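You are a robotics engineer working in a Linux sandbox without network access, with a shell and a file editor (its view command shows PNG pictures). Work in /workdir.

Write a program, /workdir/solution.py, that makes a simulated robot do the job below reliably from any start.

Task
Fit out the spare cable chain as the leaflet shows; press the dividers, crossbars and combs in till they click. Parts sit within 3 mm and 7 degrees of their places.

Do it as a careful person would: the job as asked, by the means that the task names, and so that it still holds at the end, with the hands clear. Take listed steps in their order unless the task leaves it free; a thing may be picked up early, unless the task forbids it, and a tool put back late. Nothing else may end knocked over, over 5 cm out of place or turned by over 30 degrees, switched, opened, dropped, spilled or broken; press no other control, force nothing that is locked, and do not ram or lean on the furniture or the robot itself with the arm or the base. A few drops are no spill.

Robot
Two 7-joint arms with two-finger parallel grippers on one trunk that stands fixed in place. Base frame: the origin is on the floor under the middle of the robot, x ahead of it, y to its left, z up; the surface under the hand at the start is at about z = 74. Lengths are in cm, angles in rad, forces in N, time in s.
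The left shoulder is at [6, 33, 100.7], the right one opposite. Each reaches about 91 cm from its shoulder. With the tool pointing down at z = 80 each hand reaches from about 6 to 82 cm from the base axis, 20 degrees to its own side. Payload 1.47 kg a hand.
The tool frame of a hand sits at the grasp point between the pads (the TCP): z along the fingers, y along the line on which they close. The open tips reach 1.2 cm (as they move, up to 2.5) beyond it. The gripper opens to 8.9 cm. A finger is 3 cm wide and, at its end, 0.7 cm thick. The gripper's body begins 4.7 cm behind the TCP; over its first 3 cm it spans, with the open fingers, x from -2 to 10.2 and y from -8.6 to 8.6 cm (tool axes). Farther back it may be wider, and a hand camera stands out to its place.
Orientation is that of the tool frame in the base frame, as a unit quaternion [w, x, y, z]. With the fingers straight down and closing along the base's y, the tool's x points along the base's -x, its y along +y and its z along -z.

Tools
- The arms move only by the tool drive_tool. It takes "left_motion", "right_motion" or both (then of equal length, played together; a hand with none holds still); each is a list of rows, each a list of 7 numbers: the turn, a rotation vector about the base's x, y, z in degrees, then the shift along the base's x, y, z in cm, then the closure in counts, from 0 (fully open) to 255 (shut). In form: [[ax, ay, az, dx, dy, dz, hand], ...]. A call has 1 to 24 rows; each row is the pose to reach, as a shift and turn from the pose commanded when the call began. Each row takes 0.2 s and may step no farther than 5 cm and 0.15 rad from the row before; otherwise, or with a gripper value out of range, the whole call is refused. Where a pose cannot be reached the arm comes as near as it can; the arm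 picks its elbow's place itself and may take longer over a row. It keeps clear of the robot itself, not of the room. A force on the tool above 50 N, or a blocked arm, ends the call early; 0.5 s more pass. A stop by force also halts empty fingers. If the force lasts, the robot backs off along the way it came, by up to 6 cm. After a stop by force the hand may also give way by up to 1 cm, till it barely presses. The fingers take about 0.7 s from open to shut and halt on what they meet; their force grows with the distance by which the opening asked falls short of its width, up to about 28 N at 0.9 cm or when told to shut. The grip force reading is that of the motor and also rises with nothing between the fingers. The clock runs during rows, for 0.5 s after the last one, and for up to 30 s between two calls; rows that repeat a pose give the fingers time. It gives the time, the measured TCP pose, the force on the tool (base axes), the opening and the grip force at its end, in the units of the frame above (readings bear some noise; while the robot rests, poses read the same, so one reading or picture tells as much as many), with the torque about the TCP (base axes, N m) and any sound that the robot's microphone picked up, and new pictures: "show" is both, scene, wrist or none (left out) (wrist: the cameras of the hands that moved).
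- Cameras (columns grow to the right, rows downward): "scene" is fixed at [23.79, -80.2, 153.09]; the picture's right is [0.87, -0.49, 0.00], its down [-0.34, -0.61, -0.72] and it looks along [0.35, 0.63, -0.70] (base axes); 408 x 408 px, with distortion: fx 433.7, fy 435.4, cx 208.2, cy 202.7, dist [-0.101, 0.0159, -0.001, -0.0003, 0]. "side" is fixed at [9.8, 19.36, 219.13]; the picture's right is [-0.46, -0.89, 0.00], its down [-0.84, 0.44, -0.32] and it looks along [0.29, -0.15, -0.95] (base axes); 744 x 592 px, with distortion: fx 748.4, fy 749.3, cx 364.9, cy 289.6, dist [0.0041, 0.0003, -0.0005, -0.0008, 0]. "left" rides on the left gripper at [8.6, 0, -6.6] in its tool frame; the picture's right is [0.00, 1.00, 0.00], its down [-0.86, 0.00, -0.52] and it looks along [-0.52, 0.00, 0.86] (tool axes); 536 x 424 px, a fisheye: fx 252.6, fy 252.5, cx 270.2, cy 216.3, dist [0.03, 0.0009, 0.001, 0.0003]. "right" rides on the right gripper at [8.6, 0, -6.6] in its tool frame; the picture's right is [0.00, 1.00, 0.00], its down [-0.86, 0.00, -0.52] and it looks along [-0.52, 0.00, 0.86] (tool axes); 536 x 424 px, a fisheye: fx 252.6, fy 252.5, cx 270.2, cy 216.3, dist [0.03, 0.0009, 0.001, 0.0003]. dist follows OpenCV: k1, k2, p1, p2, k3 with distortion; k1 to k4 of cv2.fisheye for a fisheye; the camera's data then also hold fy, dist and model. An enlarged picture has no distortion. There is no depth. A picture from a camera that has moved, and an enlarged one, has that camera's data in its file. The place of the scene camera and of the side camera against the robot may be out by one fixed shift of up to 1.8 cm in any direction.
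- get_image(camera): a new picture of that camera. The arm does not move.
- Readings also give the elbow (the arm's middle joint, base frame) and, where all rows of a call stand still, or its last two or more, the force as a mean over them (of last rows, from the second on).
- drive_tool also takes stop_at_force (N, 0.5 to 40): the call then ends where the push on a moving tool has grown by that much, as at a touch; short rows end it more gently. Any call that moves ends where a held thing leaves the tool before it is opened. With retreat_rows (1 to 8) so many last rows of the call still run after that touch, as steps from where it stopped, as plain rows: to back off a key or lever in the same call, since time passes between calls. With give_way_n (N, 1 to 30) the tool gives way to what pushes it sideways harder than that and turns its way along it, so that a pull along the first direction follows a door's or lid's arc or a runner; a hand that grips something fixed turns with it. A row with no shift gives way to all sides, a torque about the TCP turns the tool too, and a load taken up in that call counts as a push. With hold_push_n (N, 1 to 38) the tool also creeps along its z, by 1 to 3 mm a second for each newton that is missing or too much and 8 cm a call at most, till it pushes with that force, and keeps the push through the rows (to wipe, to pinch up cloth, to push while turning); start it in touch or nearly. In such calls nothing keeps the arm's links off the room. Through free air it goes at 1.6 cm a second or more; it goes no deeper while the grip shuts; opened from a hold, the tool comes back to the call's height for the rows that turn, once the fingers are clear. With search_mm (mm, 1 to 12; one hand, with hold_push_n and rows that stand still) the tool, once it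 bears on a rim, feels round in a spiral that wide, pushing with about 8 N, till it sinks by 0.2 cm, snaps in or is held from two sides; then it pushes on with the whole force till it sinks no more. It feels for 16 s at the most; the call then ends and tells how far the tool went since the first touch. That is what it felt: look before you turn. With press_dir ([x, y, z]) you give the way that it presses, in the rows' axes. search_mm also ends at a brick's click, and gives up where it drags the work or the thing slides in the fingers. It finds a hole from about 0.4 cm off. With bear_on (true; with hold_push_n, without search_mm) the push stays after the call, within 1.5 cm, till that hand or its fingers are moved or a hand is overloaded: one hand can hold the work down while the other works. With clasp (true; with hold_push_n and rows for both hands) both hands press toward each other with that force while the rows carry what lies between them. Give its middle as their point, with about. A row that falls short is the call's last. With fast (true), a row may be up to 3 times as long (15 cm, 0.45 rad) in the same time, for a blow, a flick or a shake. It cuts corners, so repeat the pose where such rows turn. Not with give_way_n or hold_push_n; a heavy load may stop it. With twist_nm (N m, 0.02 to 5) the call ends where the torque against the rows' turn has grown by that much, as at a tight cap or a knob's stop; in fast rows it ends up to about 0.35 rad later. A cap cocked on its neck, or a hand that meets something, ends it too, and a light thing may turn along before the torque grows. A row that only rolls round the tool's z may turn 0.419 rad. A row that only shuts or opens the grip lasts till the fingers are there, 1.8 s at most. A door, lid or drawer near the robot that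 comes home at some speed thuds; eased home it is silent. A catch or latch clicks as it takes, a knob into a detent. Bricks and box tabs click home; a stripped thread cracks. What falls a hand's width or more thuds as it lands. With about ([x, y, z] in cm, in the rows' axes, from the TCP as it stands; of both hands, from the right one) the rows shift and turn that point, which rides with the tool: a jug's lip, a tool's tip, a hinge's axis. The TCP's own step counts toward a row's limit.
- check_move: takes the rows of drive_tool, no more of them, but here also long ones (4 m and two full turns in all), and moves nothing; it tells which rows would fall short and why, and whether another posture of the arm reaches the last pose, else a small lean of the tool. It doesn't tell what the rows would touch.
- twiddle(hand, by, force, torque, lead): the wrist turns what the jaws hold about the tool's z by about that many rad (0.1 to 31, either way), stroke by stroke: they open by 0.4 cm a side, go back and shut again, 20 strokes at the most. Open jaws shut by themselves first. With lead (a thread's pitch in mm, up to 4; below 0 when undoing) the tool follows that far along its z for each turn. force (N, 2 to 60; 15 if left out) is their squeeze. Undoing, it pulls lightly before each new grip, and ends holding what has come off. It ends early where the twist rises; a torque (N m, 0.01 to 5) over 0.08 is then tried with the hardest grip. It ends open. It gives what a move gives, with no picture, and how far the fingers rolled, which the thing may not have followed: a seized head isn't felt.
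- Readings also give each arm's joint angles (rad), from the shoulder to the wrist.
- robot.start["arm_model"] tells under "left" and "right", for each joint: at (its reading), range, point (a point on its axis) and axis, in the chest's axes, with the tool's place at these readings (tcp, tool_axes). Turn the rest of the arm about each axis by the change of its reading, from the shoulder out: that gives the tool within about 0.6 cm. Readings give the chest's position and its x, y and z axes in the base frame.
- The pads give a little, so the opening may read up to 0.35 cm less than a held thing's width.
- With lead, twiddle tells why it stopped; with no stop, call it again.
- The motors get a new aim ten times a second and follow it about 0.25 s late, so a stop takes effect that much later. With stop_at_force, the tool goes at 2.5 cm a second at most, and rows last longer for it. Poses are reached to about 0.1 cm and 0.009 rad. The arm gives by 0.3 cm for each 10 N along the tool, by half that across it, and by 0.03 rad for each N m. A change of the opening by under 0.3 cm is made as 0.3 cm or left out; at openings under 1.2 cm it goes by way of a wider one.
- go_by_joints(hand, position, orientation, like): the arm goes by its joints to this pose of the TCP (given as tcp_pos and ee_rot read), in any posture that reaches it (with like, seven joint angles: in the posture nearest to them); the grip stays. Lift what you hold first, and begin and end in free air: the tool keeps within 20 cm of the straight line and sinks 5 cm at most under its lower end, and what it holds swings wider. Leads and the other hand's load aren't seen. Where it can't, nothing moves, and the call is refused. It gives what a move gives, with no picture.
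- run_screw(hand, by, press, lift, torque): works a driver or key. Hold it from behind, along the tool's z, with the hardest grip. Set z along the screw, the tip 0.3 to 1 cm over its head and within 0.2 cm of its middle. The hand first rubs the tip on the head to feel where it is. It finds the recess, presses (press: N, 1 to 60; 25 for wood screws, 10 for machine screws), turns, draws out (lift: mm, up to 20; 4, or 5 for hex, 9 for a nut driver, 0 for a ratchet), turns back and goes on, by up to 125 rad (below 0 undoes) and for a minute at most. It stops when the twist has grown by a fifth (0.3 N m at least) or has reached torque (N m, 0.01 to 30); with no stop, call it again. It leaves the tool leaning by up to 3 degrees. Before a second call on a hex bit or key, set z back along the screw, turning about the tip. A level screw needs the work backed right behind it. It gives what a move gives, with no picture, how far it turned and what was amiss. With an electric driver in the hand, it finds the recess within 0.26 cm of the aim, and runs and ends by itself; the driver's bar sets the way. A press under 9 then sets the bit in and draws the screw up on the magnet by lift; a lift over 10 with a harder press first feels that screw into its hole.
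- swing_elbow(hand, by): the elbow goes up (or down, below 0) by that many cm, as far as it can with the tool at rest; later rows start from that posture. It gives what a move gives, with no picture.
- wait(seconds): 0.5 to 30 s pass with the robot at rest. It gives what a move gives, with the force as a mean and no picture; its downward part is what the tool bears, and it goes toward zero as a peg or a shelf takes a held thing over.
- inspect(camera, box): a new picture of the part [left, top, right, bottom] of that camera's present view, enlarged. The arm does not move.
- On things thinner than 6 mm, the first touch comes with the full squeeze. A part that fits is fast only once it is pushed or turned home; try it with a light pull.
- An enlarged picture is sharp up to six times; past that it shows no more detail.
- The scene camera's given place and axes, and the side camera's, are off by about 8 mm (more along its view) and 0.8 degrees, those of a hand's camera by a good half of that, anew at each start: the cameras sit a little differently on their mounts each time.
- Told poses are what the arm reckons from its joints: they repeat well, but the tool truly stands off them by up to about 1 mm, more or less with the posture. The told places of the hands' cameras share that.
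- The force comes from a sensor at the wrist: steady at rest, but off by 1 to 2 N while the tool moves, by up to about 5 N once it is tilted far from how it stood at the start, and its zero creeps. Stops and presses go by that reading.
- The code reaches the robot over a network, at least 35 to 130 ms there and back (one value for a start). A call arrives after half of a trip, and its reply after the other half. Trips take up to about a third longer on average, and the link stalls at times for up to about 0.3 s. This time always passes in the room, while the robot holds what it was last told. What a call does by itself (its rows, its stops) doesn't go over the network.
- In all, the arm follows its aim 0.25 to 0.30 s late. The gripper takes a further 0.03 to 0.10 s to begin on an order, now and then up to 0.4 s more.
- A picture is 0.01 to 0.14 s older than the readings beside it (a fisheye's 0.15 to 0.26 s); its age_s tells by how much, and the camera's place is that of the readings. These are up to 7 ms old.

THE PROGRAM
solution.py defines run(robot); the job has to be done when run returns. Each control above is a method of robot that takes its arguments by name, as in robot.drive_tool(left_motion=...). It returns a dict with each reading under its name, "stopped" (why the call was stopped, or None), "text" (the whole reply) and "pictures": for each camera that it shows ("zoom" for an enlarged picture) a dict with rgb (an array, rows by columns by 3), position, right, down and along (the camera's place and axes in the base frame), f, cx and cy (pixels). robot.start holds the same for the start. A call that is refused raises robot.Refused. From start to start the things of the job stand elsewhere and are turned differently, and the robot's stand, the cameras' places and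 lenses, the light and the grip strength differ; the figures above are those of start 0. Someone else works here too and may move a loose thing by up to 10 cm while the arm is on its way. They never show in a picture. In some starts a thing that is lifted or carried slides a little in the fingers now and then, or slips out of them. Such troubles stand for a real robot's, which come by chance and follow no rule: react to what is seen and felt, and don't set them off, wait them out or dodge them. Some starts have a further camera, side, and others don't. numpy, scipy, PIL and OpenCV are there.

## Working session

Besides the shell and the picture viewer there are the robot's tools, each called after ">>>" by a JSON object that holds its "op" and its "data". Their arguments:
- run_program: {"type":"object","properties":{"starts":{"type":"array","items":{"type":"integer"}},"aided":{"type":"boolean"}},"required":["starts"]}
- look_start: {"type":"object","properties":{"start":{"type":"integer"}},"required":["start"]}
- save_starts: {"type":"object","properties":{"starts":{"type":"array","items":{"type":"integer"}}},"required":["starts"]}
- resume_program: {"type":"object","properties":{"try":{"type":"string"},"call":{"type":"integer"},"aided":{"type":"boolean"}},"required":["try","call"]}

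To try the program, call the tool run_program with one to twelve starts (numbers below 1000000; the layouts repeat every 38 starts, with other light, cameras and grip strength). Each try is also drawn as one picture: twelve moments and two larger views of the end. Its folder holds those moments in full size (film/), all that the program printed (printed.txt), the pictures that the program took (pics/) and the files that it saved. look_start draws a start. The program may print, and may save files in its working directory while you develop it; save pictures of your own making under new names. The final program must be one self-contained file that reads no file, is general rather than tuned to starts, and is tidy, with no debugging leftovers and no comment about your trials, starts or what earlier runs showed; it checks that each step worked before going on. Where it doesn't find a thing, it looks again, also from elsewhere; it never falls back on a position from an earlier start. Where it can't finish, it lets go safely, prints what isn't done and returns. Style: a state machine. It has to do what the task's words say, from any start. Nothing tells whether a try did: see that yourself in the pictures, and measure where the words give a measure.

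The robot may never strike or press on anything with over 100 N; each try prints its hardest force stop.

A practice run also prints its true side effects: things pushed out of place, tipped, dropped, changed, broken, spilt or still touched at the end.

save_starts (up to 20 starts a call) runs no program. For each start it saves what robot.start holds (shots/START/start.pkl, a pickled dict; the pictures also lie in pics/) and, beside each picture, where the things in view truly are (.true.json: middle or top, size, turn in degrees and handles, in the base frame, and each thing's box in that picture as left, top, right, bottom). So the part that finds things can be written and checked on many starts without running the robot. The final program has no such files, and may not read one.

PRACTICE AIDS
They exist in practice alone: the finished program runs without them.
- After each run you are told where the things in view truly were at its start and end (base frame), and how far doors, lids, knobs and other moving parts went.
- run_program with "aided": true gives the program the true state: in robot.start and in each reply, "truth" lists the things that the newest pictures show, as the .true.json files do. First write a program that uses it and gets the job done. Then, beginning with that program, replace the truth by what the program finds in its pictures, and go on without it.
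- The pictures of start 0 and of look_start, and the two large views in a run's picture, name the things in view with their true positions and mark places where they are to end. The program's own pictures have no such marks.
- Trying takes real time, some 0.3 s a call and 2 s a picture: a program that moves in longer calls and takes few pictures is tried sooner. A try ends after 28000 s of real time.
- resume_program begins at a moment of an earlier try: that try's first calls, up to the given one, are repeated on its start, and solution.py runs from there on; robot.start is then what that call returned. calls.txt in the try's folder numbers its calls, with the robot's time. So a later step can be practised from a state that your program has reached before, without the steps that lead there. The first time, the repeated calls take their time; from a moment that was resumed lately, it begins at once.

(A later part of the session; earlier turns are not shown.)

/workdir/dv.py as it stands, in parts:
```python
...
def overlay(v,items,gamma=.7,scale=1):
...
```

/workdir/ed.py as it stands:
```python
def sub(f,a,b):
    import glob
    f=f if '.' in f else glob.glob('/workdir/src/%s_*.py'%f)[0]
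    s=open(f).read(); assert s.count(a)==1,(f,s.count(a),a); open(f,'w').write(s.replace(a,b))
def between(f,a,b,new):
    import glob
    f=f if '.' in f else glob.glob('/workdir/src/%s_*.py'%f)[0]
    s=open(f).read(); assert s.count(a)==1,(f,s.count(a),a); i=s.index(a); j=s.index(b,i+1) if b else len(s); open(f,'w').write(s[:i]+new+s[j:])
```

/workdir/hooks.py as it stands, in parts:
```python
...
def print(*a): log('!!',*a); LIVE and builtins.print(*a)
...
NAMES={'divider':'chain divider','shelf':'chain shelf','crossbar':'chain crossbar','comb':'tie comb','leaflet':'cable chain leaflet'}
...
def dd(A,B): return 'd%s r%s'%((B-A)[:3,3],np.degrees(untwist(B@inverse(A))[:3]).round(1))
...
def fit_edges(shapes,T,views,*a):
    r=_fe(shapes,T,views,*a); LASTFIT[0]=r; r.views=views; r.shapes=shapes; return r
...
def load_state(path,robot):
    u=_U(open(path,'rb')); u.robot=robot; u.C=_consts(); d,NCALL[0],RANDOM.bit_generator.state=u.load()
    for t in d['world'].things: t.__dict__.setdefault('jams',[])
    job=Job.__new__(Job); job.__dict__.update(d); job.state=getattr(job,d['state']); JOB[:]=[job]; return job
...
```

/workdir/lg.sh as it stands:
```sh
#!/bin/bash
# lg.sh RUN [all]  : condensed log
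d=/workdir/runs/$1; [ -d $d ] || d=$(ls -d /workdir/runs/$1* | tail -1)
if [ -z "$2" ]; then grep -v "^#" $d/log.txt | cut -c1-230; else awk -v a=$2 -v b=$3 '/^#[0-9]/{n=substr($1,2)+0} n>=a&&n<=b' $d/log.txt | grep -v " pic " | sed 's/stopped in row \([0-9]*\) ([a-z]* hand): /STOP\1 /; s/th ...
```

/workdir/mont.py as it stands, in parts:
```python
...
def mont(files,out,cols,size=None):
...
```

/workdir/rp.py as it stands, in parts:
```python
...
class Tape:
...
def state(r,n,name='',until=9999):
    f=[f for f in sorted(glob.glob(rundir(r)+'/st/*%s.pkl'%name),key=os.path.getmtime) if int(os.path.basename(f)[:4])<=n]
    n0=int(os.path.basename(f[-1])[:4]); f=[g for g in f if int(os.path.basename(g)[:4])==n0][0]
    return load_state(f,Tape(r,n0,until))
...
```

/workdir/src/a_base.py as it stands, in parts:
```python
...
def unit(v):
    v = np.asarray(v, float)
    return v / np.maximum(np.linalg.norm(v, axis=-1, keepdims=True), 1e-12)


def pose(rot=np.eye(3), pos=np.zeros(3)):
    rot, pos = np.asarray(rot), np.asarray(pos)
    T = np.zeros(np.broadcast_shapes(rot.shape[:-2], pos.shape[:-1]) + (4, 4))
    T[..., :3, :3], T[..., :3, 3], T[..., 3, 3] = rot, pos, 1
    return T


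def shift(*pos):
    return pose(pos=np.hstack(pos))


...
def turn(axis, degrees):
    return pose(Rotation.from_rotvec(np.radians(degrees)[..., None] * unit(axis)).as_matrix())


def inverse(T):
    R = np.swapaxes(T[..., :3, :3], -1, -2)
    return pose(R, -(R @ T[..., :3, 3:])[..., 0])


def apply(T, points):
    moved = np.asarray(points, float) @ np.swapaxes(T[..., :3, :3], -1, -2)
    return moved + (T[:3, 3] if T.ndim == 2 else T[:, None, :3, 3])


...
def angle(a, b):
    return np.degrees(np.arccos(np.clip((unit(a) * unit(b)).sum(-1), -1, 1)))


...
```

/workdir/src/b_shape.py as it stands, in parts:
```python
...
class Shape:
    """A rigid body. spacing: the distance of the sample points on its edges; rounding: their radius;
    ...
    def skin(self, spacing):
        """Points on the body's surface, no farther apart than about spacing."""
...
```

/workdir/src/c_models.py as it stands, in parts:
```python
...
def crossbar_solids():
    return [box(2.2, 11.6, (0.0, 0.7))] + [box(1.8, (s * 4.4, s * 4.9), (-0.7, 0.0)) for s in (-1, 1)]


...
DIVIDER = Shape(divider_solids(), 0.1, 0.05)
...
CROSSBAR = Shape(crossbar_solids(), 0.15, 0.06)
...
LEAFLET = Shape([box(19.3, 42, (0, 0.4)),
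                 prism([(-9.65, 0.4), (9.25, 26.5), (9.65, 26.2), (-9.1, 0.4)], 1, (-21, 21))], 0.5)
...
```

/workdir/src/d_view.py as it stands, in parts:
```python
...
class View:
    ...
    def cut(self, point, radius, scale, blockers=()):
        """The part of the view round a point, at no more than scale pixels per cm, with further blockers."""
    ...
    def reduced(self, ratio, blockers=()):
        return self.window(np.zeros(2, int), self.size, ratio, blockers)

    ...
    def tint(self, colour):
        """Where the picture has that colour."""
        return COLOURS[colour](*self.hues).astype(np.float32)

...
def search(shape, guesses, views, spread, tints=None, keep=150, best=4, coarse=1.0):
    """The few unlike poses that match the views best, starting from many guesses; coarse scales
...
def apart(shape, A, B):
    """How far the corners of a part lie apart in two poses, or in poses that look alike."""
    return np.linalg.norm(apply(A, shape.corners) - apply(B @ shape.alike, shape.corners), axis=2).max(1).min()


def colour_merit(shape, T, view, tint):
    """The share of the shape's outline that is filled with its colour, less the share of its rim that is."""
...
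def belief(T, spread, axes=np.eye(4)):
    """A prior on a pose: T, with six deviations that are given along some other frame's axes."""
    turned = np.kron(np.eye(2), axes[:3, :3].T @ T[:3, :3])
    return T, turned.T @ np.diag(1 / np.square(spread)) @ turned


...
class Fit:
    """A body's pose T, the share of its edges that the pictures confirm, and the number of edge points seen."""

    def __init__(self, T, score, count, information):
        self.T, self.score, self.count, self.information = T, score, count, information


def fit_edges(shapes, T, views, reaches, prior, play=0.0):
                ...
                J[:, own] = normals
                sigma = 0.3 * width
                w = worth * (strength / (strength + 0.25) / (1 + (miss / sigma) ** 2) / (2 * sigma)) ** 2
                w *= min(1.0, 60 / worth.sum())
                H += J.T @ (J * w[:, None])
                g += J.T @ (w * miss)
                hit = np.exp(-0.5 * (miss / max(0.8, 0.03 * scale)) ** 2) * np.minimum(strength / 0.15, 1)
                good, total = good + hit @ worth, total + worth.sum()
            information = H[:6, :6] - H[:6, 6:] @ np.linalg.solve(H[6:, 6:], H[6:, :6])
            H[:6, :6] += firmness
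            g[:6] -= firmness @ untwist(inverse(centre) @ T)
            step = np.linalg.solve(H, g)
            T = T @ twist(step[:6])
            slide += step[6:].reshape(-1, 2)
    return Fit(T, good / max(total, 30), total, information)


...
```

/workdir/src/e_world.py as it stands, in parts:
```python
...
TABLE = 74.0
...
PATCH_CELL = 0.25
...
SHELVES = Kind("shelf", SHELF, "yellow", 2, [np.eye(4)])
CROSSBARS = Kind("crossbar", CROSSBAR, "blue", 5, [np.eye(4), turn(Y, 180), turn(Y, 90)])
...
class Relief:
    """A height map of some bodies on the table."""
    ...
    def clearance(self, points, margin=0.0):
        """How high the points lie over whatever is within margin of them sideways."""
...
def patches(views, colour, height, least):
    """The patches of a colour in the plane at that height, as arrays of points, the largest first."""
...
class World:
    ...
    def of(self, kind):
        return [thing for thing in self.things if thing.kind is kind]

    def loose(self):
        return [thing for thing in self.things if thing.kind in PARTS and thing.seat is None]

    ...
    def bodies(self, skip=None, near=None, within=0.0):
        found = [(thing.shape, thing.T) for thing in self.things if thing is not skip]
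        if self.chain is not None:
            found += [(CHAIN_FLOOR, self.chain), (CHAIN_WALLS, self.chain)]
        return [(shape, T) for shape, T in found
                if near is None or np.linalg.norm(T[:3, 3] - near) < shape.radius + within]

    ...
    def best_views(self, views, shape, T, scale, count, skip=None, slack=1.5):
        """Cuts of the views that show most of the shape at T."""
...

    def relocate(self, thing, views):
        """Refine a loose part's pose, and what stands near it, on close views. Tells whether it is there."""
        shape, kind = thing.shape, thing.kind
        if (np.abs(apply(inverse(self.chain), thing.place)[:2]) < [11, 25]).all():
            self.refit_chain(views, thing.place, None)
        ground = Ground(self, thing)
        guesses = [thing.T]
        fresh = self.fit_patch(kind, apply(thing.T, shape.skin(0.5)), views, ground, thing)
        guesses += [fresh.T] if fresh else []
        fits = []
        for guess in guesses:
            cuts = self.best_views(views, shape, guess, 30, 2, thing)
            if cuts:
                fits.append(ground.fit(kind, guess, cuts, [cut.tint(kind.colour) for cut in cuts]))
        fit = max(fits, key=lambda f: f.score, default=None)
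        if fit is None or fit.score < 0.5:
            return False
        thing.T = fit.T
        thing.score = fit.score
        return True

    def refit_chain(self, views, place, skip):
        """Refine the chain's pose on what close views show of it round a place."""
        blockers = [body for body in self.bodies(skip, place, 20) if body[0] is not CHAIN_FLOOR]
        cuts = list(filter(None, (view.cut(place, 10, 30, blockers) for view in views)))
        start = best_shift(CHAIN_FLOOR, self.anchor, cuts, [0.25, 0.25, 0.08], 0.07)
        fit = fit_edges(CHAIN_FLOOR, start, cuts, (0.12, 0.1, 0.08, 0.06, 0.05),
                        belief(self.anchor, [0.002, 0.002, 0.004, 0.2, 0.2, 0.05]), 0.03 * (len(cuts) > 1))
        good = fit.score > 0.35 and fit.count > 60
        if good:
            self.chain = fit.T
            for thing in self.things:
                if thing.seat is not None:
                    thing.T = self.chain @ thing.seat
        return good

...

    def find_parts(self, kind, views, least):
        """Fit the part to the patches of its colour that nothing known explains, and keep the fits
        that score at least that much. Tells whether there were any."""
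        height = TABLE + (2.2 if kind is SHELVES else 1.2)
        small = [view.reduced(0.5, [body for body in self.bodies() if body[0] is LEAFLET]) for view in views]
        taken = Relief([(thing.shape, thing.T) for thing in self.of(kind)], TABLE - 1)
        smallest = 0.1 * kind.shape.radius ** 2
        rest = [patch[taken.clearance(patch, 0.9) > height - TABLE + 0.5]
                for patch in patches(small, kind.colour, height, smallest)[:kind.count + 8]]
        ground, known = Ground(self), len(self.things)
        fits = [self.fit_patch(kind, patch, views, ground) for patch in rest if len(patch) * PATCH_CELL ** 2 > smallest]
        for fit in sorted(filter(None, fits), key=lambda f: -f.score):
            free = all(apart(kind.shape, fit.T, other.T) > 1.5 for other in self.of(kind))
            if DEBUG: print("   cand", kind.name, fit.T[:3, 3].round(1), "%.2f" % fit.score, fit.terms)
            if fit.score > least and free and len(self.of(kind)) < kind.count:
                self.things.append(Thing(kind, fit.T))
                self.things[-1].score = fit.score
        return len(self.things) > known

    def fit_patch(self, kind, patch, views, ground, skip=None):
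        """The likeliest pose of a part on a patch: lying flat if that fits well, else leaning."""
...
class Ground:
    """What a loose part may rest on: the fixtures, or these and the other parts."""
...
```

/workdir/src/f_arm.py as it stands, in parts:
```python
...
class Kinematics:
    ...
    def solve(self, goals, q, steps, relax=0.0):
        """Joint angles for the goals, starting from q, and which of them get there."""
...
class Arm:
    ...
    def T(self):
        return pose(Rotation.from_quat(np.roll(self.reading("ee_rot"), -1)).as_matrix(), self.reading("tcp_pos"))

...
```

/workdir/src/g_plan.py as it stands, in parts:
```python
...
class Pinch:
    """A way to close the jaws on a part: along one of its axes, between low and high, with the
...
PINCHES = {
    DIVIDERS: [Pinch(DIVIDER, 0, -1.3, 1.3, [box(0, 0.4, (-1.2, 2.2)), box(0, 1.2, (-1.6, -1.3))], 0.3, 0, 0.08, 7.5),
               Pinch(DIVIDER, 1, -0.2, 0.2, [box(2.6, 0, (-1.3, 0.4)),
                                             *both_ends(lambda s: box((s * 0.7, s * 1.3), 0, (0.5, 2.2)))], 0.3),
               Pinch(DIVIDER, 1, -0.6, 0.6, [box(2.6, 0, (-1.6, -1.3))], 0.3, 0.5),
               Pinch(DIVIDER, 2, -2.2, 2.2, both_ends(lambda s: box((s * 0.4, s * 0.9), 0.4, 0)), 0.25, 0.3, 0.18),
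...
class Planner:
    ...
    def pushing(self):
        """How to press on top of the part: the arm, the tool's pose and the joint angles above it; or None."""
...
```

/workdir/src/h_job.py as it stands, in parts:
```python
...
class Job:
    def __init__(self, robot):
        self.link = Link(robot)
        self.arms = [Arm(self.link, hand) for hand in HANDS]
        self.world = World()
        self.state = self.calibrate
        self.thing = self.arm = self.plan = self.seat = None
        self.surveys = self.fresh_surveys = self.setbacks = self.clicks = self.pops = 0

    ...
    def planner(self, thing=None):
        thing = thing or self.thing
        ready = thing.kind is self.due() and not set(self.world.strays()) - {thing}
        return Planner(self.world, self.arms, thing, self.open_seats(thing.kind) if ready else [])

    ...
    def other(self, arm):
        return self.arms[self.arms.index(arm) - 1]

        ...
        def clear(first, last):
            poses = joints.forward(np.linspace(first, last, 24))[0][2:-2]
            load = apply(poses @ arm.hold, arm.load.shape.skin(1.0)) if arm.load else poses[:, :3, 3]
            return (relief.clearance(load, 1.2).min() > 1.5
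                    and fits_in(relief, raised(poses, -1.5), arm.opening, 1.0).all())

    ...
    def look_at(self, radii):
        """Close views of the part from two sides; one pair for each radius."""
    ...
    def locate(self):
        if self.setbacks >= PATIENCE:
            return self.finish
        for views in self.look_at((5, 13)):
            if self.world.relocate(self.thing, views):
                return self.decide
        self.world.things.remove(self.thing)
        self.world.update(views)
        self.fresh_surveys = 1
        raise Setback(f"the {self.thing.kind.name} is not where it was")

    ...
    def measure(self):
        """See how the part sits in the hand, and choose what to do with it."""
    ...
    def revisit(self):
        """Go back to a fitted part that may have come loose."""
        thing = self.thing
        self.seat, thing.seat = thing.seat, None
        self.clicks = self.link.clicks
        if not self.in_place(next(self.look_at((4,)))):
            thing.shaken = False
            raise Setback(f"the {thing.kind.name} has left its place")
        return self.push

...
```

```bash
cd /workdir && cat > t11.py <<'E'
# stress test of relocate: belief displaced, views as taken
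exec(open('rp.py').read())
LOG=open('/dev/null','w')
import copy
kinds=sys.argv[1].split(','); amt=float(sys.argv[2]); step=int(sys.argv[3]); off=int(sys.argv[4]) if len(sys.argv)>4 else 0
rng=np.random.default_rng(1); res=[]
files=[f for f in sorted(glob.glob('runs/02[56]_*/st/*_locate.pkl'))]
TP={}
_tape=tape
def tape(r):
    if r not in TP: TP.clear(); TP[r]=_tape(r)
    return TP[r]
_r=World.relocate; i=0
for f in files:
    r=f.split('/')[1].replace('start',''); n=int(os.path.basename(f)[:4])
    job=load_state(f,None); th=job.thing
    if th is None or th.kind.name not in kinds: continue
    i+=1
    if i%step!=off: continue
    job=load_state(f,Tape(r,n,9999)); th=job.thing
    try: views=next(job.look_at((5,)))
    except BaseException as e: continue
    W=job.world
    if not _r(W,th,views): continue
    tr=[u for u in job.link.readings['truth'] if u['name']==NAMES[th.kind.name]]
    if not tr: continue
    u=min(tr,key=lambda u:np.linalg.norm(np.array(u['centre'])-th.place))
    dt=abs(angle(th.T[:3,2],Z)-u['tilt']); dt=min(dt,180-dt) if th.kind is SHELVES else dt
    if np.linalg.norm(np.array(u['centre'])-th.place)>.3 or dt>8: continue
    T0=th.T.copy(); s0=th.score
    for k in range(2):
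        d=unit(np.r_[rng.normal(size=2),0])*rng.uniform(0.3,1)*amt
        th.T=shift(T0[:3,3]+d)@turn(Z,rng.normal()*25)@pose(T0[:3,:3]); th.score=0
        t0=time.process_time(); ok=_r(W,th,views); e=apart(th.shape,th.T,T0)
        res.append((bool(ok),e,th.score,time.process_time()-t0))
        if not ok or e>.4: builtins.print(r,n,th.kind.name,'d %.1f'%np.linalg.norm(d),bool(ok),'err %.1f score %.2f (true %.2f)'%(e,th.score,s0),flush=True)
R=np.array(res); builtins.print(len(R),'lost',(R[:,0]==0).sum(),'wrong',((R[:,0]>0)&(R[:,1]>.4)).sum(),'time %.2f'%R[:,3].mean())
E
(timeout 570 python t11.py crossbar 6 2 0 > o1.txt 2>&1 &  timeout 570 python t11.py divider,comb,shelf 6 4 0 > o2.txt 2>&1; wait); tail -30 o1.txt; tail -30 o2.txt
```

```text
026_18 615 crossbar d 5.1 False err 7.8 score 0.00 (true 0.75)
026_21 586 crossbar d 4.3 False err 5.2 score 0.00 (true 0.85)
026_21 668 crossbar d 4.0 False err 5.7 score 0.00 (true 0.92)
026_21 668 crossbar d 4.6 True err 1.5 score 0.72 (true 0.92)
026_22 449 crossbar d 3.0 True err 0.8 score 0.80 (true 0.94)
026_22 532 crossbar d 2.6 True err 2.8 score 0.55 (true 0.81)
026_22 532 crossbar d 5.8 False err 6.8 score 0.00 (true 0.81)
026_22 599 crossbar d 5.7 False err 6.4 score 0.00 (true 0.98)
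026_25 450 crossbar d 3.0 True err 0.9 score 0.63 (true 0.77)
026_25 450 crossbar d 4.3 False err 5.7 score 0.00 (true 0.77)
026_25 535 crossbar d 2.5 False err 2.6 score 0.00 (true 0.94)
026_25 535 crossbar d 2.7 False err 3.9 score 0.00 (true 0.94)
026_25 645 crossbar d 3.1 False err 3.7 score 0.00 (true 0.78)
026_25 645 crossbar d 2.2 True err 0.5 score 0.67 (true 0.78)
026_29 594 crossbar d 2.4 False err 2.5 score 0.00 (true 0.82)
026_29 701 crossbar d 4.4 False err 5.8 score 0.00 (true 0.85)
026_31 425 crossbar d 5.6 False err 6.5 score 0.00 (true 0.76)
026_31 507 crossbar d 2.5 True err 4.2 score 0.57 (true 0.95)
026_31 572 crossbar d 5.3 False err 7.1 score 0.00 (true 0.73)
026_31 626 crossbar d 4.5 False err 8.2 score 0.00 (true 0.72)
026_33 559 crossbar d 2.7 False err 3.0 score 0.00 (true 0.76)
026_33 725 crossbar d 4.9 True err 1.4 score 0.78 (true 0.98)
026_5 496 crossbar d 2.7 True err 2.7 score 0.62 (true 0.87)
026_5 581 crossbar d 4.0 True err 1.1 score 0.74 (true 0.91)
026_5 581 crossbar d 3.4 True err 3.7 score 0.59 (true 0.91)
026_8 424 crossbar d 5.3 False err 6.2 score 0.00 (true 0.83)
026_9 726 crossbar d 3.4 True err 3.7 score 0.53 (true 0.90)
026_9 809 crossbar d 5.8 False err 8.6 score 0.00 (true 0.82)
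026_9 809 crossbar d 4.8 True err 3.3 score 0.53 (true 0.82)
100 lost 30 wrong 26 time 0.58
026_18 275 divider d 4.3 False err 4.7 score 0.00 (true 0.74)
026_18 716 comb d 4.0 True err 1.3 score 0.64 (true 0.79)
026_18 716 comb d 4.6 True err 1.3 score 0.63 (true 0.79)
026_21 216 divider d 3.0 False err 3.1 score 0.00 (true 0.82)
026_21 341 divider d 2.6 False err 3.2 score 0.00 (true 0.74)
026_21 341 divider d 5.8 False err 6.2 score 0.00 (true 0.74)
026_22 160 divider d 5.7 False err 6.0 score 0.00 (true 0.78)
026_22 394 shelf d 4.3 False err 4.8 score 0.00 (true 0.87)
026_25 98 divider d 2.5 True err 0.5 score 0.55 (true 0.78)
026_29 273 divider d 2.3 False err 3.0 score 0.00 (true 0.73)
026_29 273 divider d 4.4 False err 5.1 score 0.00 (true 0.73)
026_29 358 divider d 5.6 False err 6.1 score 0.00 (true 0.84)
026_29 782 comb d 5.8 False err 6.9 score 0.00 (true 0.84)
026_29 782 comb d 2.5 False err 3.0 score 0.00 (true 0.84)
026_31 196 divider d 3.9 False err 4.2 score 0.00 (true 0.81)
026_31 196 divider d 5.3 False err 6.1 score 0.00 (true 0.81)
026_33 73 comb d 4.4 True err 1.3 score 0.66 (true 0.85)
026_33 73 comb d 4.5 False err 7.2 score 0.00 (true 0.85)
026_33 172 divider d 3.3 False err 4.7 score 0.00 (true 0.80)
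026_33 765 comb d 5.2 False err 5.6 score 0.00 (true 0.87)
026_5 73 divider d 4.9 False err 5.0 score 0.00 (true 0.84)
026_5 278 divider d 3.9 False err 4.2 score 0.00 (true 0.79)
026_5 728 comb d 4.0 True err 1.3 score 0.66 (true 0.81)
026_5 728 comb d 3.4 False err 6.3 score 0.00 (true 0.81)
026_8 253 divider d 5.3 False err 5.7 score 0.00 (true 0.83)
026_8 253 divider d 5.7 False err 6.1 score 0.00 (true 0.83)
026_8 698 comb d 3.6 False err 3.7 score 0.00 (true 0.85)
026_9 518 shelf d 3.4 True err 0.7 score 0.52 (true 0.86)
026_9 518 shelf d 5.2 False err 6.1 score 0.00 (true 0.86)
98 lost 62 wrong 7 time 0.56
```

```bash
cd /workdir && cp -r src old/src_ctx7 && python - <<'E'
from ed import *
between('e','    def relocate(self, thing, views):','    def refit_chain(','''    def relocate(self, thing, views):
        """Refine a loose part's pose, and what stands near it, on close views; if it has been moved, look
        for it on the patches of its colour round about. Tells whether it is there."""
        shape, kind = thing.shape, thing.kind
        if (np.abs(apply(inverse(self.chain), thing.place)[:2]) < [11, 25]).all():
            self.refit_chain(views, thing.place, None)
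        ground, best = Ground(self, thing), Fit(thing.T, 0.0, 0)

        def refine(guess):
            nonlocal best
            cuts = self.best_views(views, shape, guess, 30, 2, thing)
            if cuts and all(apart(shape, guess, other.T) > 1 for other in self.of(kind) if other is not thing):
                fit = ground.fit(kind, guess, cuts, [cut.tint(kind.colour) for cut in cuts])
                best = fit if fit.score > best.score else best

        def seek(patch):
            fresh = self.fit_patch(kind, patch, views, ground, thing)
            if fresh:
                refine(fresh.T)

        refine(thing.T)
        seek(apply(thing.T, shape.skin(0.5)))
        if best.score < 0.65 or apart(shape, best.T, thing.T) > 0.5:
            for patch in self.unexplained(kind, views, thing):
                if np.linalg.norm(patch.mean(0) - thing.place) < 13 and best.score < 0.85:
                    seek(patch)
            seek(apply(best.T, shape.skin(0.5)))
        if best.score > 0.5:
            thing.T = best.T
            thing.score = best.score
        return best.score > 0.5

''')
between('e','    def find_parts(self, kind, views, least):','        for fit in sorted(filter(None, fits)','''    def unexplained(self, kind, views, skip=None):
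        """The patches of a part's colour that none of the known parts accounts for."""
        height = TABLE + (2.2 if kind is SHELVES else 1.2)
        small = [view.reduced(0.5, [body for body in self.bodies() if body[0] is LEAFLET]) for view in views]
        taken = Relief([(thing.shape, thing.T) for thing in self.of(kind) if thing is not skip], TABLE - 1)
        smallest = 0.1 * kind.shape.radius ** 2
        rest = [patch[taken.clearance(patch, 0.9) > height - TABLE + 0.5]
                for patch in patches(small, kind.colour, height, smallest)[:kind.count + 8]]
        return [patch for patch in rest if len(patch) * PATCH_CELL ** 2 > smallest]

    def find_parts(self, kind, views, least):
        """Fit the part to the unexplained patches of its colour, and keep the fits that score at least
        that much. Tells whether there were any."""
        ground, known = Ground(self), len(self.things)
        fits = [self.fit_patch(kind, patch, views, ground) for patch in self.unexplained(kind, views)]
''')
sub('d','''    def __init__(self, T, score, count, information):
        self.T, self.score, self.count, self.information = T, score, count, information''','''    def __init__(self, T, score, count):
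        self.T, self.score, self.count = T, score, count''')
sub('d','''            information = H[:6, :6] - H[:6, 6:] @ np.linalg.solve(H[6:, 6:], H[6:, :6])
''','')
sub('d','total, information)','total)')
E
grep -n information src/*.py
(timeout 570 python t11.py crossbar 6 2 0 > o1.txt 2>&1 &  timeout 570 python t11.py divider,comb,shelf 6 4 0 > o2.txt 2>&1; wait); tail -30 o1.txt; tail -30 o2.txt
```

```text
102 lost 0 wrong 0 time 0.91
102 lost 0 wrong 0 time 1.25
```

```bash
cd /workdir && (timeout 570 python t11.py crossbar 1.5 2 1 > o1.txt 2>&1 &  timeout 570 python t11.py divider,comb,shelf 1.5 4 1 > o2.txt 2>&1; wait); tail -30 o1.txt; tail -30 o2.txt; (timeout 400 python t11.py crossbar 10 2 1 > o1.txt 2>&1 &  timeout 400 python t11.py divider,comb,shelf 10 4 2 > o2.txt 2>&1; wait); tail -30 o1.txt; tail -30 o2.txt
```

```text
102 lost 0 wrong 0 time 0.57
025_24 73 divider d 1.1 True err 0.5 score 0.75 (true 0.78)
102 lost 0 wrong 1 time 1.07
102 lost 0 wrong 0 time 0.94
025_20 240 divider d 8.3 True err 0.5 score 0.62 (true 0.65)
102 lost 0 wrong 1 time 1.08
```

```bash
cd /workdir && cat > t.py <<'E'
exec(open('rp.py').read())
LOG=open('/dev/null','w')
FLIP=shift(0,0,.35)@turn(Y,180)@shift(0,0,-.35)
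LEGS=Shape(crossbar_solids()[1:],0.1,0.06); PLATE=Shape(crossbar_solids()[:1])
TP={}; _tape=tape
def tape(r):
    if r not in TP: TP.clear(); TP[r]=_tape(r)
    return TP[r]
_s=Pinch.see; G=[]
def see(self,view,hold,c):
    r=_s(self,view,hold,c); G[:]=[view,r]; return r
Pinch.see=see
rows=[]
for f in sorted(glob.glob('runs/02[56]_*/st/*_measure.pkl')):
    r=f.split('/')[1].replace('start',''); n=int(os.path.basename(f)[:4])
    job=load_state(f,None)
    if job.thing.kind is not CROSSBARS: continue
    job=load_state(f,Tape(r,n,9999))
    try: job.arm.measure()
    except BaseException as e: continue
    view,fit=G; out=[]
    for T in (fit.T,fit.T@FLIP):
        g=fit_edges(CROSSBAR,T,[view],(0.1,0.06,0.04,0.03),belief(T,[0.01]*3+[0.04]*3),0.008)
        c=colour_merit(CROSSBAR,g.T,view,view.tint('blue'))
        out+=[g.score,g.count,c]
    rows.append(out); 
    s=0.8*(out[0]-out[3])+0.2*(out[2]-out[5])
    if s<0.05 or r=='026_21': builtins.print(r,n,np.round(out,2),'%.2f'%s,'pinch',PINCHES[CROSSBARS].index(job.arm.pinch),fit.T[:3,2].round(1))
builtins.print(len(rows))
E
timeout 570 python t.py
```

```text
026_21 563 [  0.78 149.     0.75   0.57 201.6    0.74] 0.17 pinch 0 [-0. -0. -1.]
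026_21 604 [  0.81 151.     0.89   0.59 203.6    0.87] 0.18 pinch 0 [-0. -0. -1.]
026_21 645 [  0.81 151.     0.96   0.65 203.6    0.93] 0.13 pinch 0 [-0.  0. -1.]
026_21 704 [  0.75 179.6    0.95   0.97 138.     0.96] -0.18 pinch 0 [0. 0. 1.]
026_21 721 [  0.82 151.     0.83   0.72 203.6    0.89] 0.07 pinch 0 [-0. -0. -1.]
026_9 827 [  0.86 193.6    0.95   0.94 138.     0.96] -0.07 pinch 0 [-0.3  0.   1. ]
105
```

```bash
cd /workdir && python - <<'E'
from ed import *
sub('h','''        for views in self.look_at((5, 13)):
            if self.world.relocate(self.thing, views):
                return self.decide
''','''        expected = self.thing.place
        for views in self.look_at((5, 13)):
            if self.world.relocate(self.thing, views):
                if np.linalg.norm(self.thing.place - expected) < 2.5:
                    return self.decide
                self.setbacks += 0.25
                return self.locate
''')
sub('h','''        """Go back to a fitted part that may have come loose."""
        thing = self.thing
''','''        """Go back to a fitted part that may have come loose, unless another one covers it."""
        thing = self.thing
        if not self.planner().pushing():
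            thing.shaken = False
            return self.choose
''')
E
grep -n "!!" runs/026_start1/log.txt runs/026_start15/log.txt; n=$(grep -n "does not click" runs/026_start1/log.txt | cut -d: -f1); sed -n "$((n-52)),$((n+45))p" runs/026_start1/log.txt | grep -v " pic " | sed 's/stopped in row \([0-9]*\) ([a-z]* hand): /STOP\1 /; s/the force on the tool changed by as much as was asked.*got/force/; s/; the commanded pose is now the measured one//; s/.stop_at_force./sf/' | cut -c1-220
```

```text
runs/026_start1/log.txt:282:!! pick: the divider is caught or has slipped
runs/026_start1/log.txt:491:!! push: the divider does not click
runs/026_start1/log.txt:510:!! locate: the divider is not where it was
runs/026_start15/log.txt:110:!! pick: the fingers met something on their way to the divider
runs/026_start15/log.txt:665:!! nudge: the fingers met something beside the crossbar
    see 0.60 n106 d[0.04 0.03 0.03] r[  0.6 -13.    0.1] hold [0.04 0.03 2.4 ] truth-d [0.21 0.21 0.04] tilt 72 (0.1s)
== carry divider call 399 cpu 53 setbacks 0
#400 516 go_by l 0  [58.35, -0.63, 89.03] F [0.1, -0.2, -0.2] w 0.42 25.7 
== align divider call 400 cpu 53 setbacks 0
#401 517 drive l 1  [58.31, -0.66, 86.71] F [-0.2, -0.3, 0.1] w 0.42 25.5 
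    refit_chain True 0.89 n348 moved [-0.04  0.03  0.01] now [56.47  5.02 74.  ] r[ 0.   0.  -0.1] (0.1s)
    see 0.71 n81 d[-0.06 -0.01 -0.1 ] r[-0.   2.3  0.1] hold [-0.02  0.02  2.29] truth-d [0.04 0.04 0.1 ] tilt 13 (0.1s)
#405 519 drive l 2  [58.31, -0.77, 82.25] F [-0.2, -0.5, 0.2] w 0.42 25.7 
    refit_chain True 0.89 n336 moved [ 0.05 -0.03  0.  ] now [56.51  4.99 74.  ] r[ 0.  0. -0.] (0.1s)
== insert divider call 407 cpu 53 setbacks 0
#408 522 drive l 1  [58.35, -0.82, 80.03] F [-0.3, 0.0, -0.2] w 0.42 25.1 
#409 524 drive l 11 {sf: 5} [58.38, -0.81, 79.35] F [-0.1, -0.1, 0.1] w 0.42 25.9 STOP10 force
== press divider call 409 cpu 53 setbacks 0
#410 525 drive l 1  [58.3, -0.78, 79.36] F [0.6, -0.2, 6.5] w 0.42 26.2 
#411 526 drive l 1  [58.29, -0.76, 79.35] F [3.9, -2.2, 9.2] w 0.42 25.8 
#412 527 drive l 1  [58.27, -0.73, 79.33] F [4.4, -3.2, 13.1] w 0.42 26.0 
#413 528 drive l 1  [58.28, -0.72, 79.31] F [4.7, -3.9, 18.9] w 0.42 25.8 
#414 529 drive l 1  [58.28, -0.69, 79.29] F [3.3, -1.8, 23.5] w 0.42 26.0 
#415 529 drive l 1  [58.28, -0.6, 79.19] F [6.2, -3.3, 24.2] w 0.42 25.8 
#416 530 drive l 1  [58.29, -0.51, 79.08] F [4.5, -3.4, 29.4] w 0.42 26.2 
#417 532 drive l 3  [58.33, -0.54, 79.09] F [-3.8, 3.2, 11.1] w 0.42 26.0 
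== let_go divider call 417 cpu 53 setbacks 0
#418 533 drive l 2  [58.34, -0.55, 79.12] F [0.0, -0.2, 0.1] w 1.06 0.1 
#419 534 drive l 3  [58.27, -0.15, 80.86] F [0.1, -0.3, -0.2] w 1.06 0.2 
#420 535 drive l 1  [58.39, -0.1, 81.57] F [0.1, 0.1, -0.4] w 1.06 0.0 
== check divider call 420 cpu 53 setbacks 0
#421 536 drive l 2  [58.38, -0.14, 86.6] F [0.0, -0.1, -0.5] w 1.06 0.2 
    verify 0.79 n196 d[-0.05  0.09  0.05] r[-0.4 -0.  -0.3] truth-d [0.04 0.22 0.3 ] tilt 14 (0.0s)
== push divider call 423 cpu 53 setbacks 0
#424 539 drive l 1  [58.37, -0.07, 88.96] F [0.0, -0.1, -0.1] w 1.06 0.0 
#425 542 go_by l 0  [35.98, 40.04, 99.91] F [0.1, -0.2, -0.1] w 1.06 0.1 
#426 545 go_by r 0  [58.33, -1.32, 90.38] F [0.6, -0.4, 0.3] w 3.65 0.0 
#427 547 drive r 2  [58.3, -1.2, 90.39] F [0.6, -0.4, 0.2] w 0.0 20.9 
#428 548 drive r 1  [58.31, -1.21, 90.38] F [0.5, -0.2, 0.2] w 0.0 21.1 
    verify 0.77 n236 d[-0.17 -0.09  0.  ] r[-0.2  0.5  0.2] truth-d [0.16 0.4  0.36] tilt 14 (0.0s)
#431 550 drive r 2  [58.21, -1.31, 84.47] F [0.6, -0.3, 0.7] w 0.0 21.0 
#432 551 drive r 1  [58.12, -1.3, 82.13] F [0.6, 0.0, 0.3] w 0.0 20.6 
#433 553 drive r 10 {sf: 5} [58.16, -1.24, 81.89] F [0.6, 0.1, 1.1] w 0.0 21.0 STOP7 force
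#434 554 drive r 1  [58.09, -1.29, 81.85] F [1.2, 0.4, 5.0] w 0.0 20.6 
#435 555 drive r 1  [58.06, -1.33, 81.84] F [1.3, 1.1, 11.1] w 0.0 21.7 
#436 556 drive r 1  [57.91, -1.28, 81.84] F [1.1, 1.6, 15.5] w 0.0 22.3 
#437 557 drive r 1  [57.82, -1.23, 81.83] F [1.0, 2.1, 20.2] w 0.0 22.0 
#438 558 drive r 1  [57.65, -1.17, 81.83] F [0.2, 1.6, 24.7] w 0.0 21.8 
#439 558 drive r 1  [57.51, -1.18, 81.8] F [-0.7, 0.9, 30.1] w 0.0 21.9 
#440 560 drive r 3  [57.89, -1.13, 81.8] F [0.6, -1.1, 9.7] w 0.0 22.2 
#441 561 drive r 1  [57.63, -1.12, 83.6] F [0.3, -0.1, 0.3] w 0.0 20.6 
#442 562 drive r 1  [57.98, -1.18, 84.25] F [0.6, -0.4, -0.1] w 0.0 20.9 
!! push: the divider does not click
== recover divider call 442 cpu 53 setbacks 1
#443 563 drive r 4  [57.97, -1.1, 87.29] F [0.8, -0.2, -0.3] w 0.0 20.7 
#444 564 drive r 1  [58.02, -1.19, 89.05] F [0.6, -0.5, 0.3] w 0.0 20.6 
== locate divider call 444 cpu 53 setbacks 1
#445 566 go_by r 0  [50.6, -3.06, 93.97] F [0.9, -0.3, 0.1] w 0.0 21.4 
#446 567 drive r 1  [50.64, -3.05, 93.96] F [0.8, -0.2, -0.1] w 0.0 20.8 
#449 569 drive r 3  [57.02, -9.34, 94.15] F [0.7, 0.0, 0.2] w 0.0 20.6 
    refit_chain True 0.68 n644 moved [-0.12 -0.01 -0.04] now [56.39  4.97 73.96] r[0. 0. 0.] (0.1s)
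    relocate False 0.80 d[0. 0. 0.] r[0. 0. 0.] at [58.31 -1.21 76.74] tilt 0 truth-d [-0.51 -4.09 -1.34] tilt 76 (0.5s)
#452 572 drive r 1  [57.01, -9.38, 94.1] F [0.7, -0.1, 0.0] w 0.0 20.6 
#455 575 drive r 3  [50.6, -3.04, 94.0] F [0.6, -0.2, 0.1] w 0.0 20.4 
    refit_chain True 0.70 n666 moved [0.03 0.06 0.02] now [56.42  5.03 73.97] r[ 0.  0. -0.] (0.1s)
    relocate False 0.80 d[0. 0. 0.] r[0. 0. 0.] at [58.31 -1.21 76.74] tilt 0 truth-d [-0.51 -4.09 -1.34] tilt 76 (0.4s)
    update ('[56.42  5.03 73.97] r[ 0.  0. -0.]', 16, '') (0.3s)
!! locate: the divider is not where it was
== recover divider call 457 cpu 55 setbacks 2
== choose divider call 457 cpu 55 setbacks 2
== locate divider call 457 cpu 55 setbacks 2
#458 578 go_by r 0  [50.06, -7.09, 92.68] F [0.6, -0.1, 0.1] w 0.0 20.8 
#459 578 drive r 1  [50.08, -7.08, 92.68] F [0.6, -0.1, 0.1] w 0.0 21.0 
#462 581 drive r 3  [56.49, -13.43, 92.77] F [0.8, 0.0, 0.2] w 0.0 21.5 
    refit_chain True 0.57 n669 moved [-0.04 -0.06 -0.01] now [56.39  4.97 73.97] r[ 0.  0. -0.] (0.1s)
    relocate True 0.77 d[-0.01 -0.06 -0.1 ] r[3.  0.6 0.4] at [57.67 -5.33 75.32] tilt 80 truth-d [0.13 0.03 0.08] tilt 76 (0.3s)
== decide divider call 464 cpu 55 setbacks 2
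    pick left pass pinch0 cost 9.5 gap 0.5 tilt 2 bite 0.24 (0.7s)
== pick divider call 464 cpu 56 setbacks 2
#465 585 go_by r 0  [35.98, -40.0, 100.02] F [0.6, -0.1, 0.1] w 0.0 20.8 
#466 588 go_by l 0  [56.99, -2.47, 89.09] F [-0.1, -0.6, -0.1] w 1.06 0.1 
#467 590 drive l 2  [56.92, -2.57, 89.0] F [-0.1, -0.3, -0.4] w 3.08 0.0 
#468 591 drive l 1  [56.99, -2.56, 86.82] F [0.0, -0.3, 0.0] w 3.08 0.0 
    verify 0.76 n242 d[ 0.12 -0.05  0.  ] r[-0.4  0.  -0.1] truth-d [0.02 0.08 0.08] tilt 76 (0.0s)
#471 594 drive l 2  [57.17, -2.8, 80.78] F [-0.2, -0.3, 0.4] w 3.08 0.1 
#472 596 drive l 11 {sf: 5} [57.16, -2.92, 77.79] F [0.0, -0.1, -0.3] w 3.08 0.0 
#473 598 drive l 3 {sf: 3} [57.18, -2.93, 77.76] F [-0.4, 0.0, 0.2] w 3.08 0.4 STOP3 force
#474 599 drive l 2  [57.18, -2.93, 77.8] F [-0.1, -0.2, 0.6] w 2.58 28.0 
#475 602 drive l 8 {sf: 12} [57.16, -2.95, 81.77] F [0.1, -0.1, -0.4] w 2.58 28.0 
#476 603 drive l 3  [57.17, -2.89, 89.06] F [0.0, -0.1, -0.5] w 2.58 28.3 
== measure divider call 476 cpu 56 setbacks 2
```

```bash
cd /workdir && ./lg.sh 026_start1 365 400; grep -h "see " runs/02[56]*/log.txt | python3 -c "
import sys,re,numpy as np
for l in sys.stdin:
    m=re.search(r'see ([\d.]+) n(\d+) d\[(.*?)\] r\[(.*?)\]',l); r=np.array(m[4].split(),float); d=np.array(m[3].split(),float)
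    if np.linalg.norm(r)>6 or np.linalg.norm(d)>.5: print(l.strip()[:170])
"
```

```text
#366 460 drive l 3  [32.19, 6.12, 91.78] F [0.4, -0.1, -0.3] w 1.06 0.1 
    relocate True 0.80 d[-0.    0.05 -0.01] r[-0.   0.   0.5] at [39.97  4.08 74.46] tilt 97 truth-d [ 0.13  0.02 -0.06] tilt 97 (0.2s)
== decide divider call 368 cpu 45 setbacks 0
    pick right pass pinch0 cost 4.1 gap 1.3 tilt 1 bite 0.93 (7.1s)
== pick divider call 368 cpu 52 setbacks 0
#369 470 go_by l 0  [35.99, 40.03, 99.98] F [0.0, -0.2, -0.2] w 1.06 0.1 
#370 472 go_by r 0  [38.78, 1.81, 89.05] F [0.7, -0.1, -0.3] w 3.65 0.0 
#371 474 drive r 2  [38.72, 1.92, 89.02] F [0.8, -0.2, -0.2] w 3.91 0.0 
#372 475 drive r 1  [38.71, 1.88, 85.68] F [0.8, -0.1, -0.1] w 3.91 0.1 
    verify 0.79 n229 d[-0.01 -0.05 -0.06] r[ 0.3 -0.1  0.4] truth-d [0.13 0.08 0.  ] tilt 97 (0.0s)
#375 478 drive r 2  [38.78, 1.89, 79.68] F [0.6, 0.1, -0.1] w 3.91 0.0 
#376 480 drive r 10 {sf: 5} [38.79, 1.89, 76.63] F [0.9, -0.2, 0.0] w 3.91 0.0 
#377 482 drive r 2  [38.79, 1.88, 76.68] F [0.7, 0.0, 0.3] w 2.58 27.8 
#378 484 drive r 9 {sf: 12} [38.79, 1.87, 80.61] F [0.6, -0.1, -0.1] w 2.58 27.7 
#379 485 drive r 3  [38.83, 1.91, 89.07] F [0.5, -0.2, 0.2] w 2.58 27.9 
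== measure divider call 379 cpu 52 setbacks 0
    see 0.84 n221 d[-0.03  0.01  0.17] r[-0.1 -0.  -0.1] hold [2.38 0.01 2.44] truth-d [0.12 0.11 0.16] tilt 97 (0.0s)
== hand_over divider call 381 cpu 52 setbacks 0
#382 489 go_by r 0  [51.91, -3.42, 91.94] F [0.6, 0.1, -0.1] w 2.58 27.9 
    see 0.83 n220 d[-0.02 -0.    0.12] r[-0.4 -0.  -0.1] hold [2.39 0.   2.38] truth-d [ 0.03 -0.04 -0.01] tilt 72 (0.1s)
#385 492 drive l 2  [36.0, 40.01, 99.98] F [0.2, 0.0, -0.2] w 1.41 0.1 
#386 495 go_by l 0  [57.41, 15.02, 95.08] F [0.0, 0.0, -0.2] w 1.41 0.1 
#387 497 drive l 3  [56.29, 5.59, 94.45] F [-0.1, -0.1, -0.3] w 1.41 0.0 
#390 500 drive l 1  [55.15, 4.17, 93.69] F [0.7, 0.7, 0.0] w 1.41 0.1 
#391 501 drive l 1  [55.05, 3.83, 93.73] F [0.2, 0.1, -0.1] w 1.41 0.2 
#392 504 drive l 11 {sf: 5} [53.36, 1.45, 92.78] F [0.0, 0.0, -0.4] w 1.41 0.2 
#393 505 drive l 2  [53.34, 1.49, 92.77] F [-1.2, 1.3, -0.3] w 0.42 25.6 
#394 506 drive r 2  [51.83, -3.43, 91.89] F [0.5, 0.3, 0.2] w 3.65 0.0 
#395 508 drive r 2  [55.22, -7.86, 93.89] F [0.4, 0.2, 0.2] w 3.65 0.0 
#396 509 drive r 3  [55.23, -15.85, 93.9] F [0.3, 0.1, 0.4] w 3.65 0.1 
#397 511 go_by r 0  [35.95, -39.99, 99.95] F [0.9, 0.1, 0.2] w 3.65 0.0 
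== measure divider call 397 cpu 53 setbacks 0
    see 0.60 n106 d[0.04 0.03 0.03] r[  0.6 -13.    0.1] hold [0.04 0.03 2.4 ] truth-d [0.21 0.21 0.04] tilt 72 (0.1s)
== carry divider call 399 cpu 53 setbacks 0
#400 516 go_by l 0  [58.35, -0.63, 89.03] F [0.1, -0.2, -0.2] w 0.42 25.7 
== align divider call 400 cpu 53 setbacks 0
see 0.71 n131 d[-0.49 -0.01  0.29] r[ 0.3 -0.4  0.2] hold [-2.61  0.01  3.25] truth-d [ 0.46 -0.24  0.43] tilt 121 (0.1s)
see 0.79 n86 d[-0.07  0.01  0.68] r[ 0.3 -2.8 -0. ] hold [-0.07  0.01  2.65] truth-d [-0.04  0.16  0.01] tilt 60 (0.1s)
see 0.78 n212 d[-0.09 -0.01 -0.1 ] r[ 0.4 -6.6  0. ] hold [-2.19 -0.    2.09] truth-d [0.08 0.07 0.07] tilt 90 (0.1s)
see 0.91 n160 d[0.56 0.01 0.67] r[ 0.4  1.2 -0.2] hold [ 1.23 -0.05  6.43] truth-d [ 0.14 -0.05  0.02] tilt 28 (0.1s)
see 0.60 n106 d[0.04 0.03 0.03] r[  0.6 -13.    0.1] hold [0.04 0.03 2.4 ] truth-d [0.21 0.21 0.04] tilt 72 (0.1s)
see 0.80 n226 d[ 0.    0.09 -0.22] r[0.2 9.4 1.2] hold [2.42 0.07 2.33] truth-d [ 0.02 -0.02 -0.1 ] tilt 71 (0.1s)
see 0.74 n215 d[-0.19  0.02  0.49] r[0.5 4.3 0.3] hold [-2.56  0.02  2.78] truth-d [ 0.17 -0.05  0.18] tilt 102 (0.1s)
see 0.76 n179 d[-0.42  0.04 -0.62] r[-0.7  0.3  0.1] hold [ 3.75 -0.03  1.26] truth-d [-0.02  0.02 -0.7 ] tilt 0 (0.1s)
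```

```bash
cd /workdir && cat > t.py <<'E'
exec(open('rp.py').read())
job=state('026_1',397,'measure'); arm=job.arm; h0=arm.expected.copy()
_s=Pinch.see; G=[]
def see(self,view,hold,c):
    r=_s(self,view,hold,c); G[:]=[view,r]; return r
Pinch.see=see
arm.measure(); v,r=G
f0=fit_edges(DIVIDER,h0,[v],np.geomspace(.15,.03,5),belief(h0,[.01]*3+[.05]*3),.008)
print(f0.score,f0.count,colour_merit(DIVIDER,f0.T,v,v.tint('grey')),colour_merit(DIVIDER,r.T,v,v.tint('grey')),dd(h0,f0.T))
s=480/v.size.max()
mont([overlay(v,[],.7,s),overlay(v,[(DIVIDER,f0.T)],.7,s),overlay(v,[(DIVIDER,r.T)],.7,s)],'v/a.png',3)
E
python t.py
```

```text
#399 pic left [190, 206, 329, 344]
    see 0.60 n106 d[0.04 0.03 0.03] r[  0.6 -13.    0.1] hold [0.04 0.03 2.4 ] truth-d [0.21 0.21 0.04] tilt 72 (0.1s)
!! 0.47454609853710217 76.00000000000003 0.5301603206412826 0.5928995516781776 d[ 0. -0. -0.] r[-0.  0.  0.]
```

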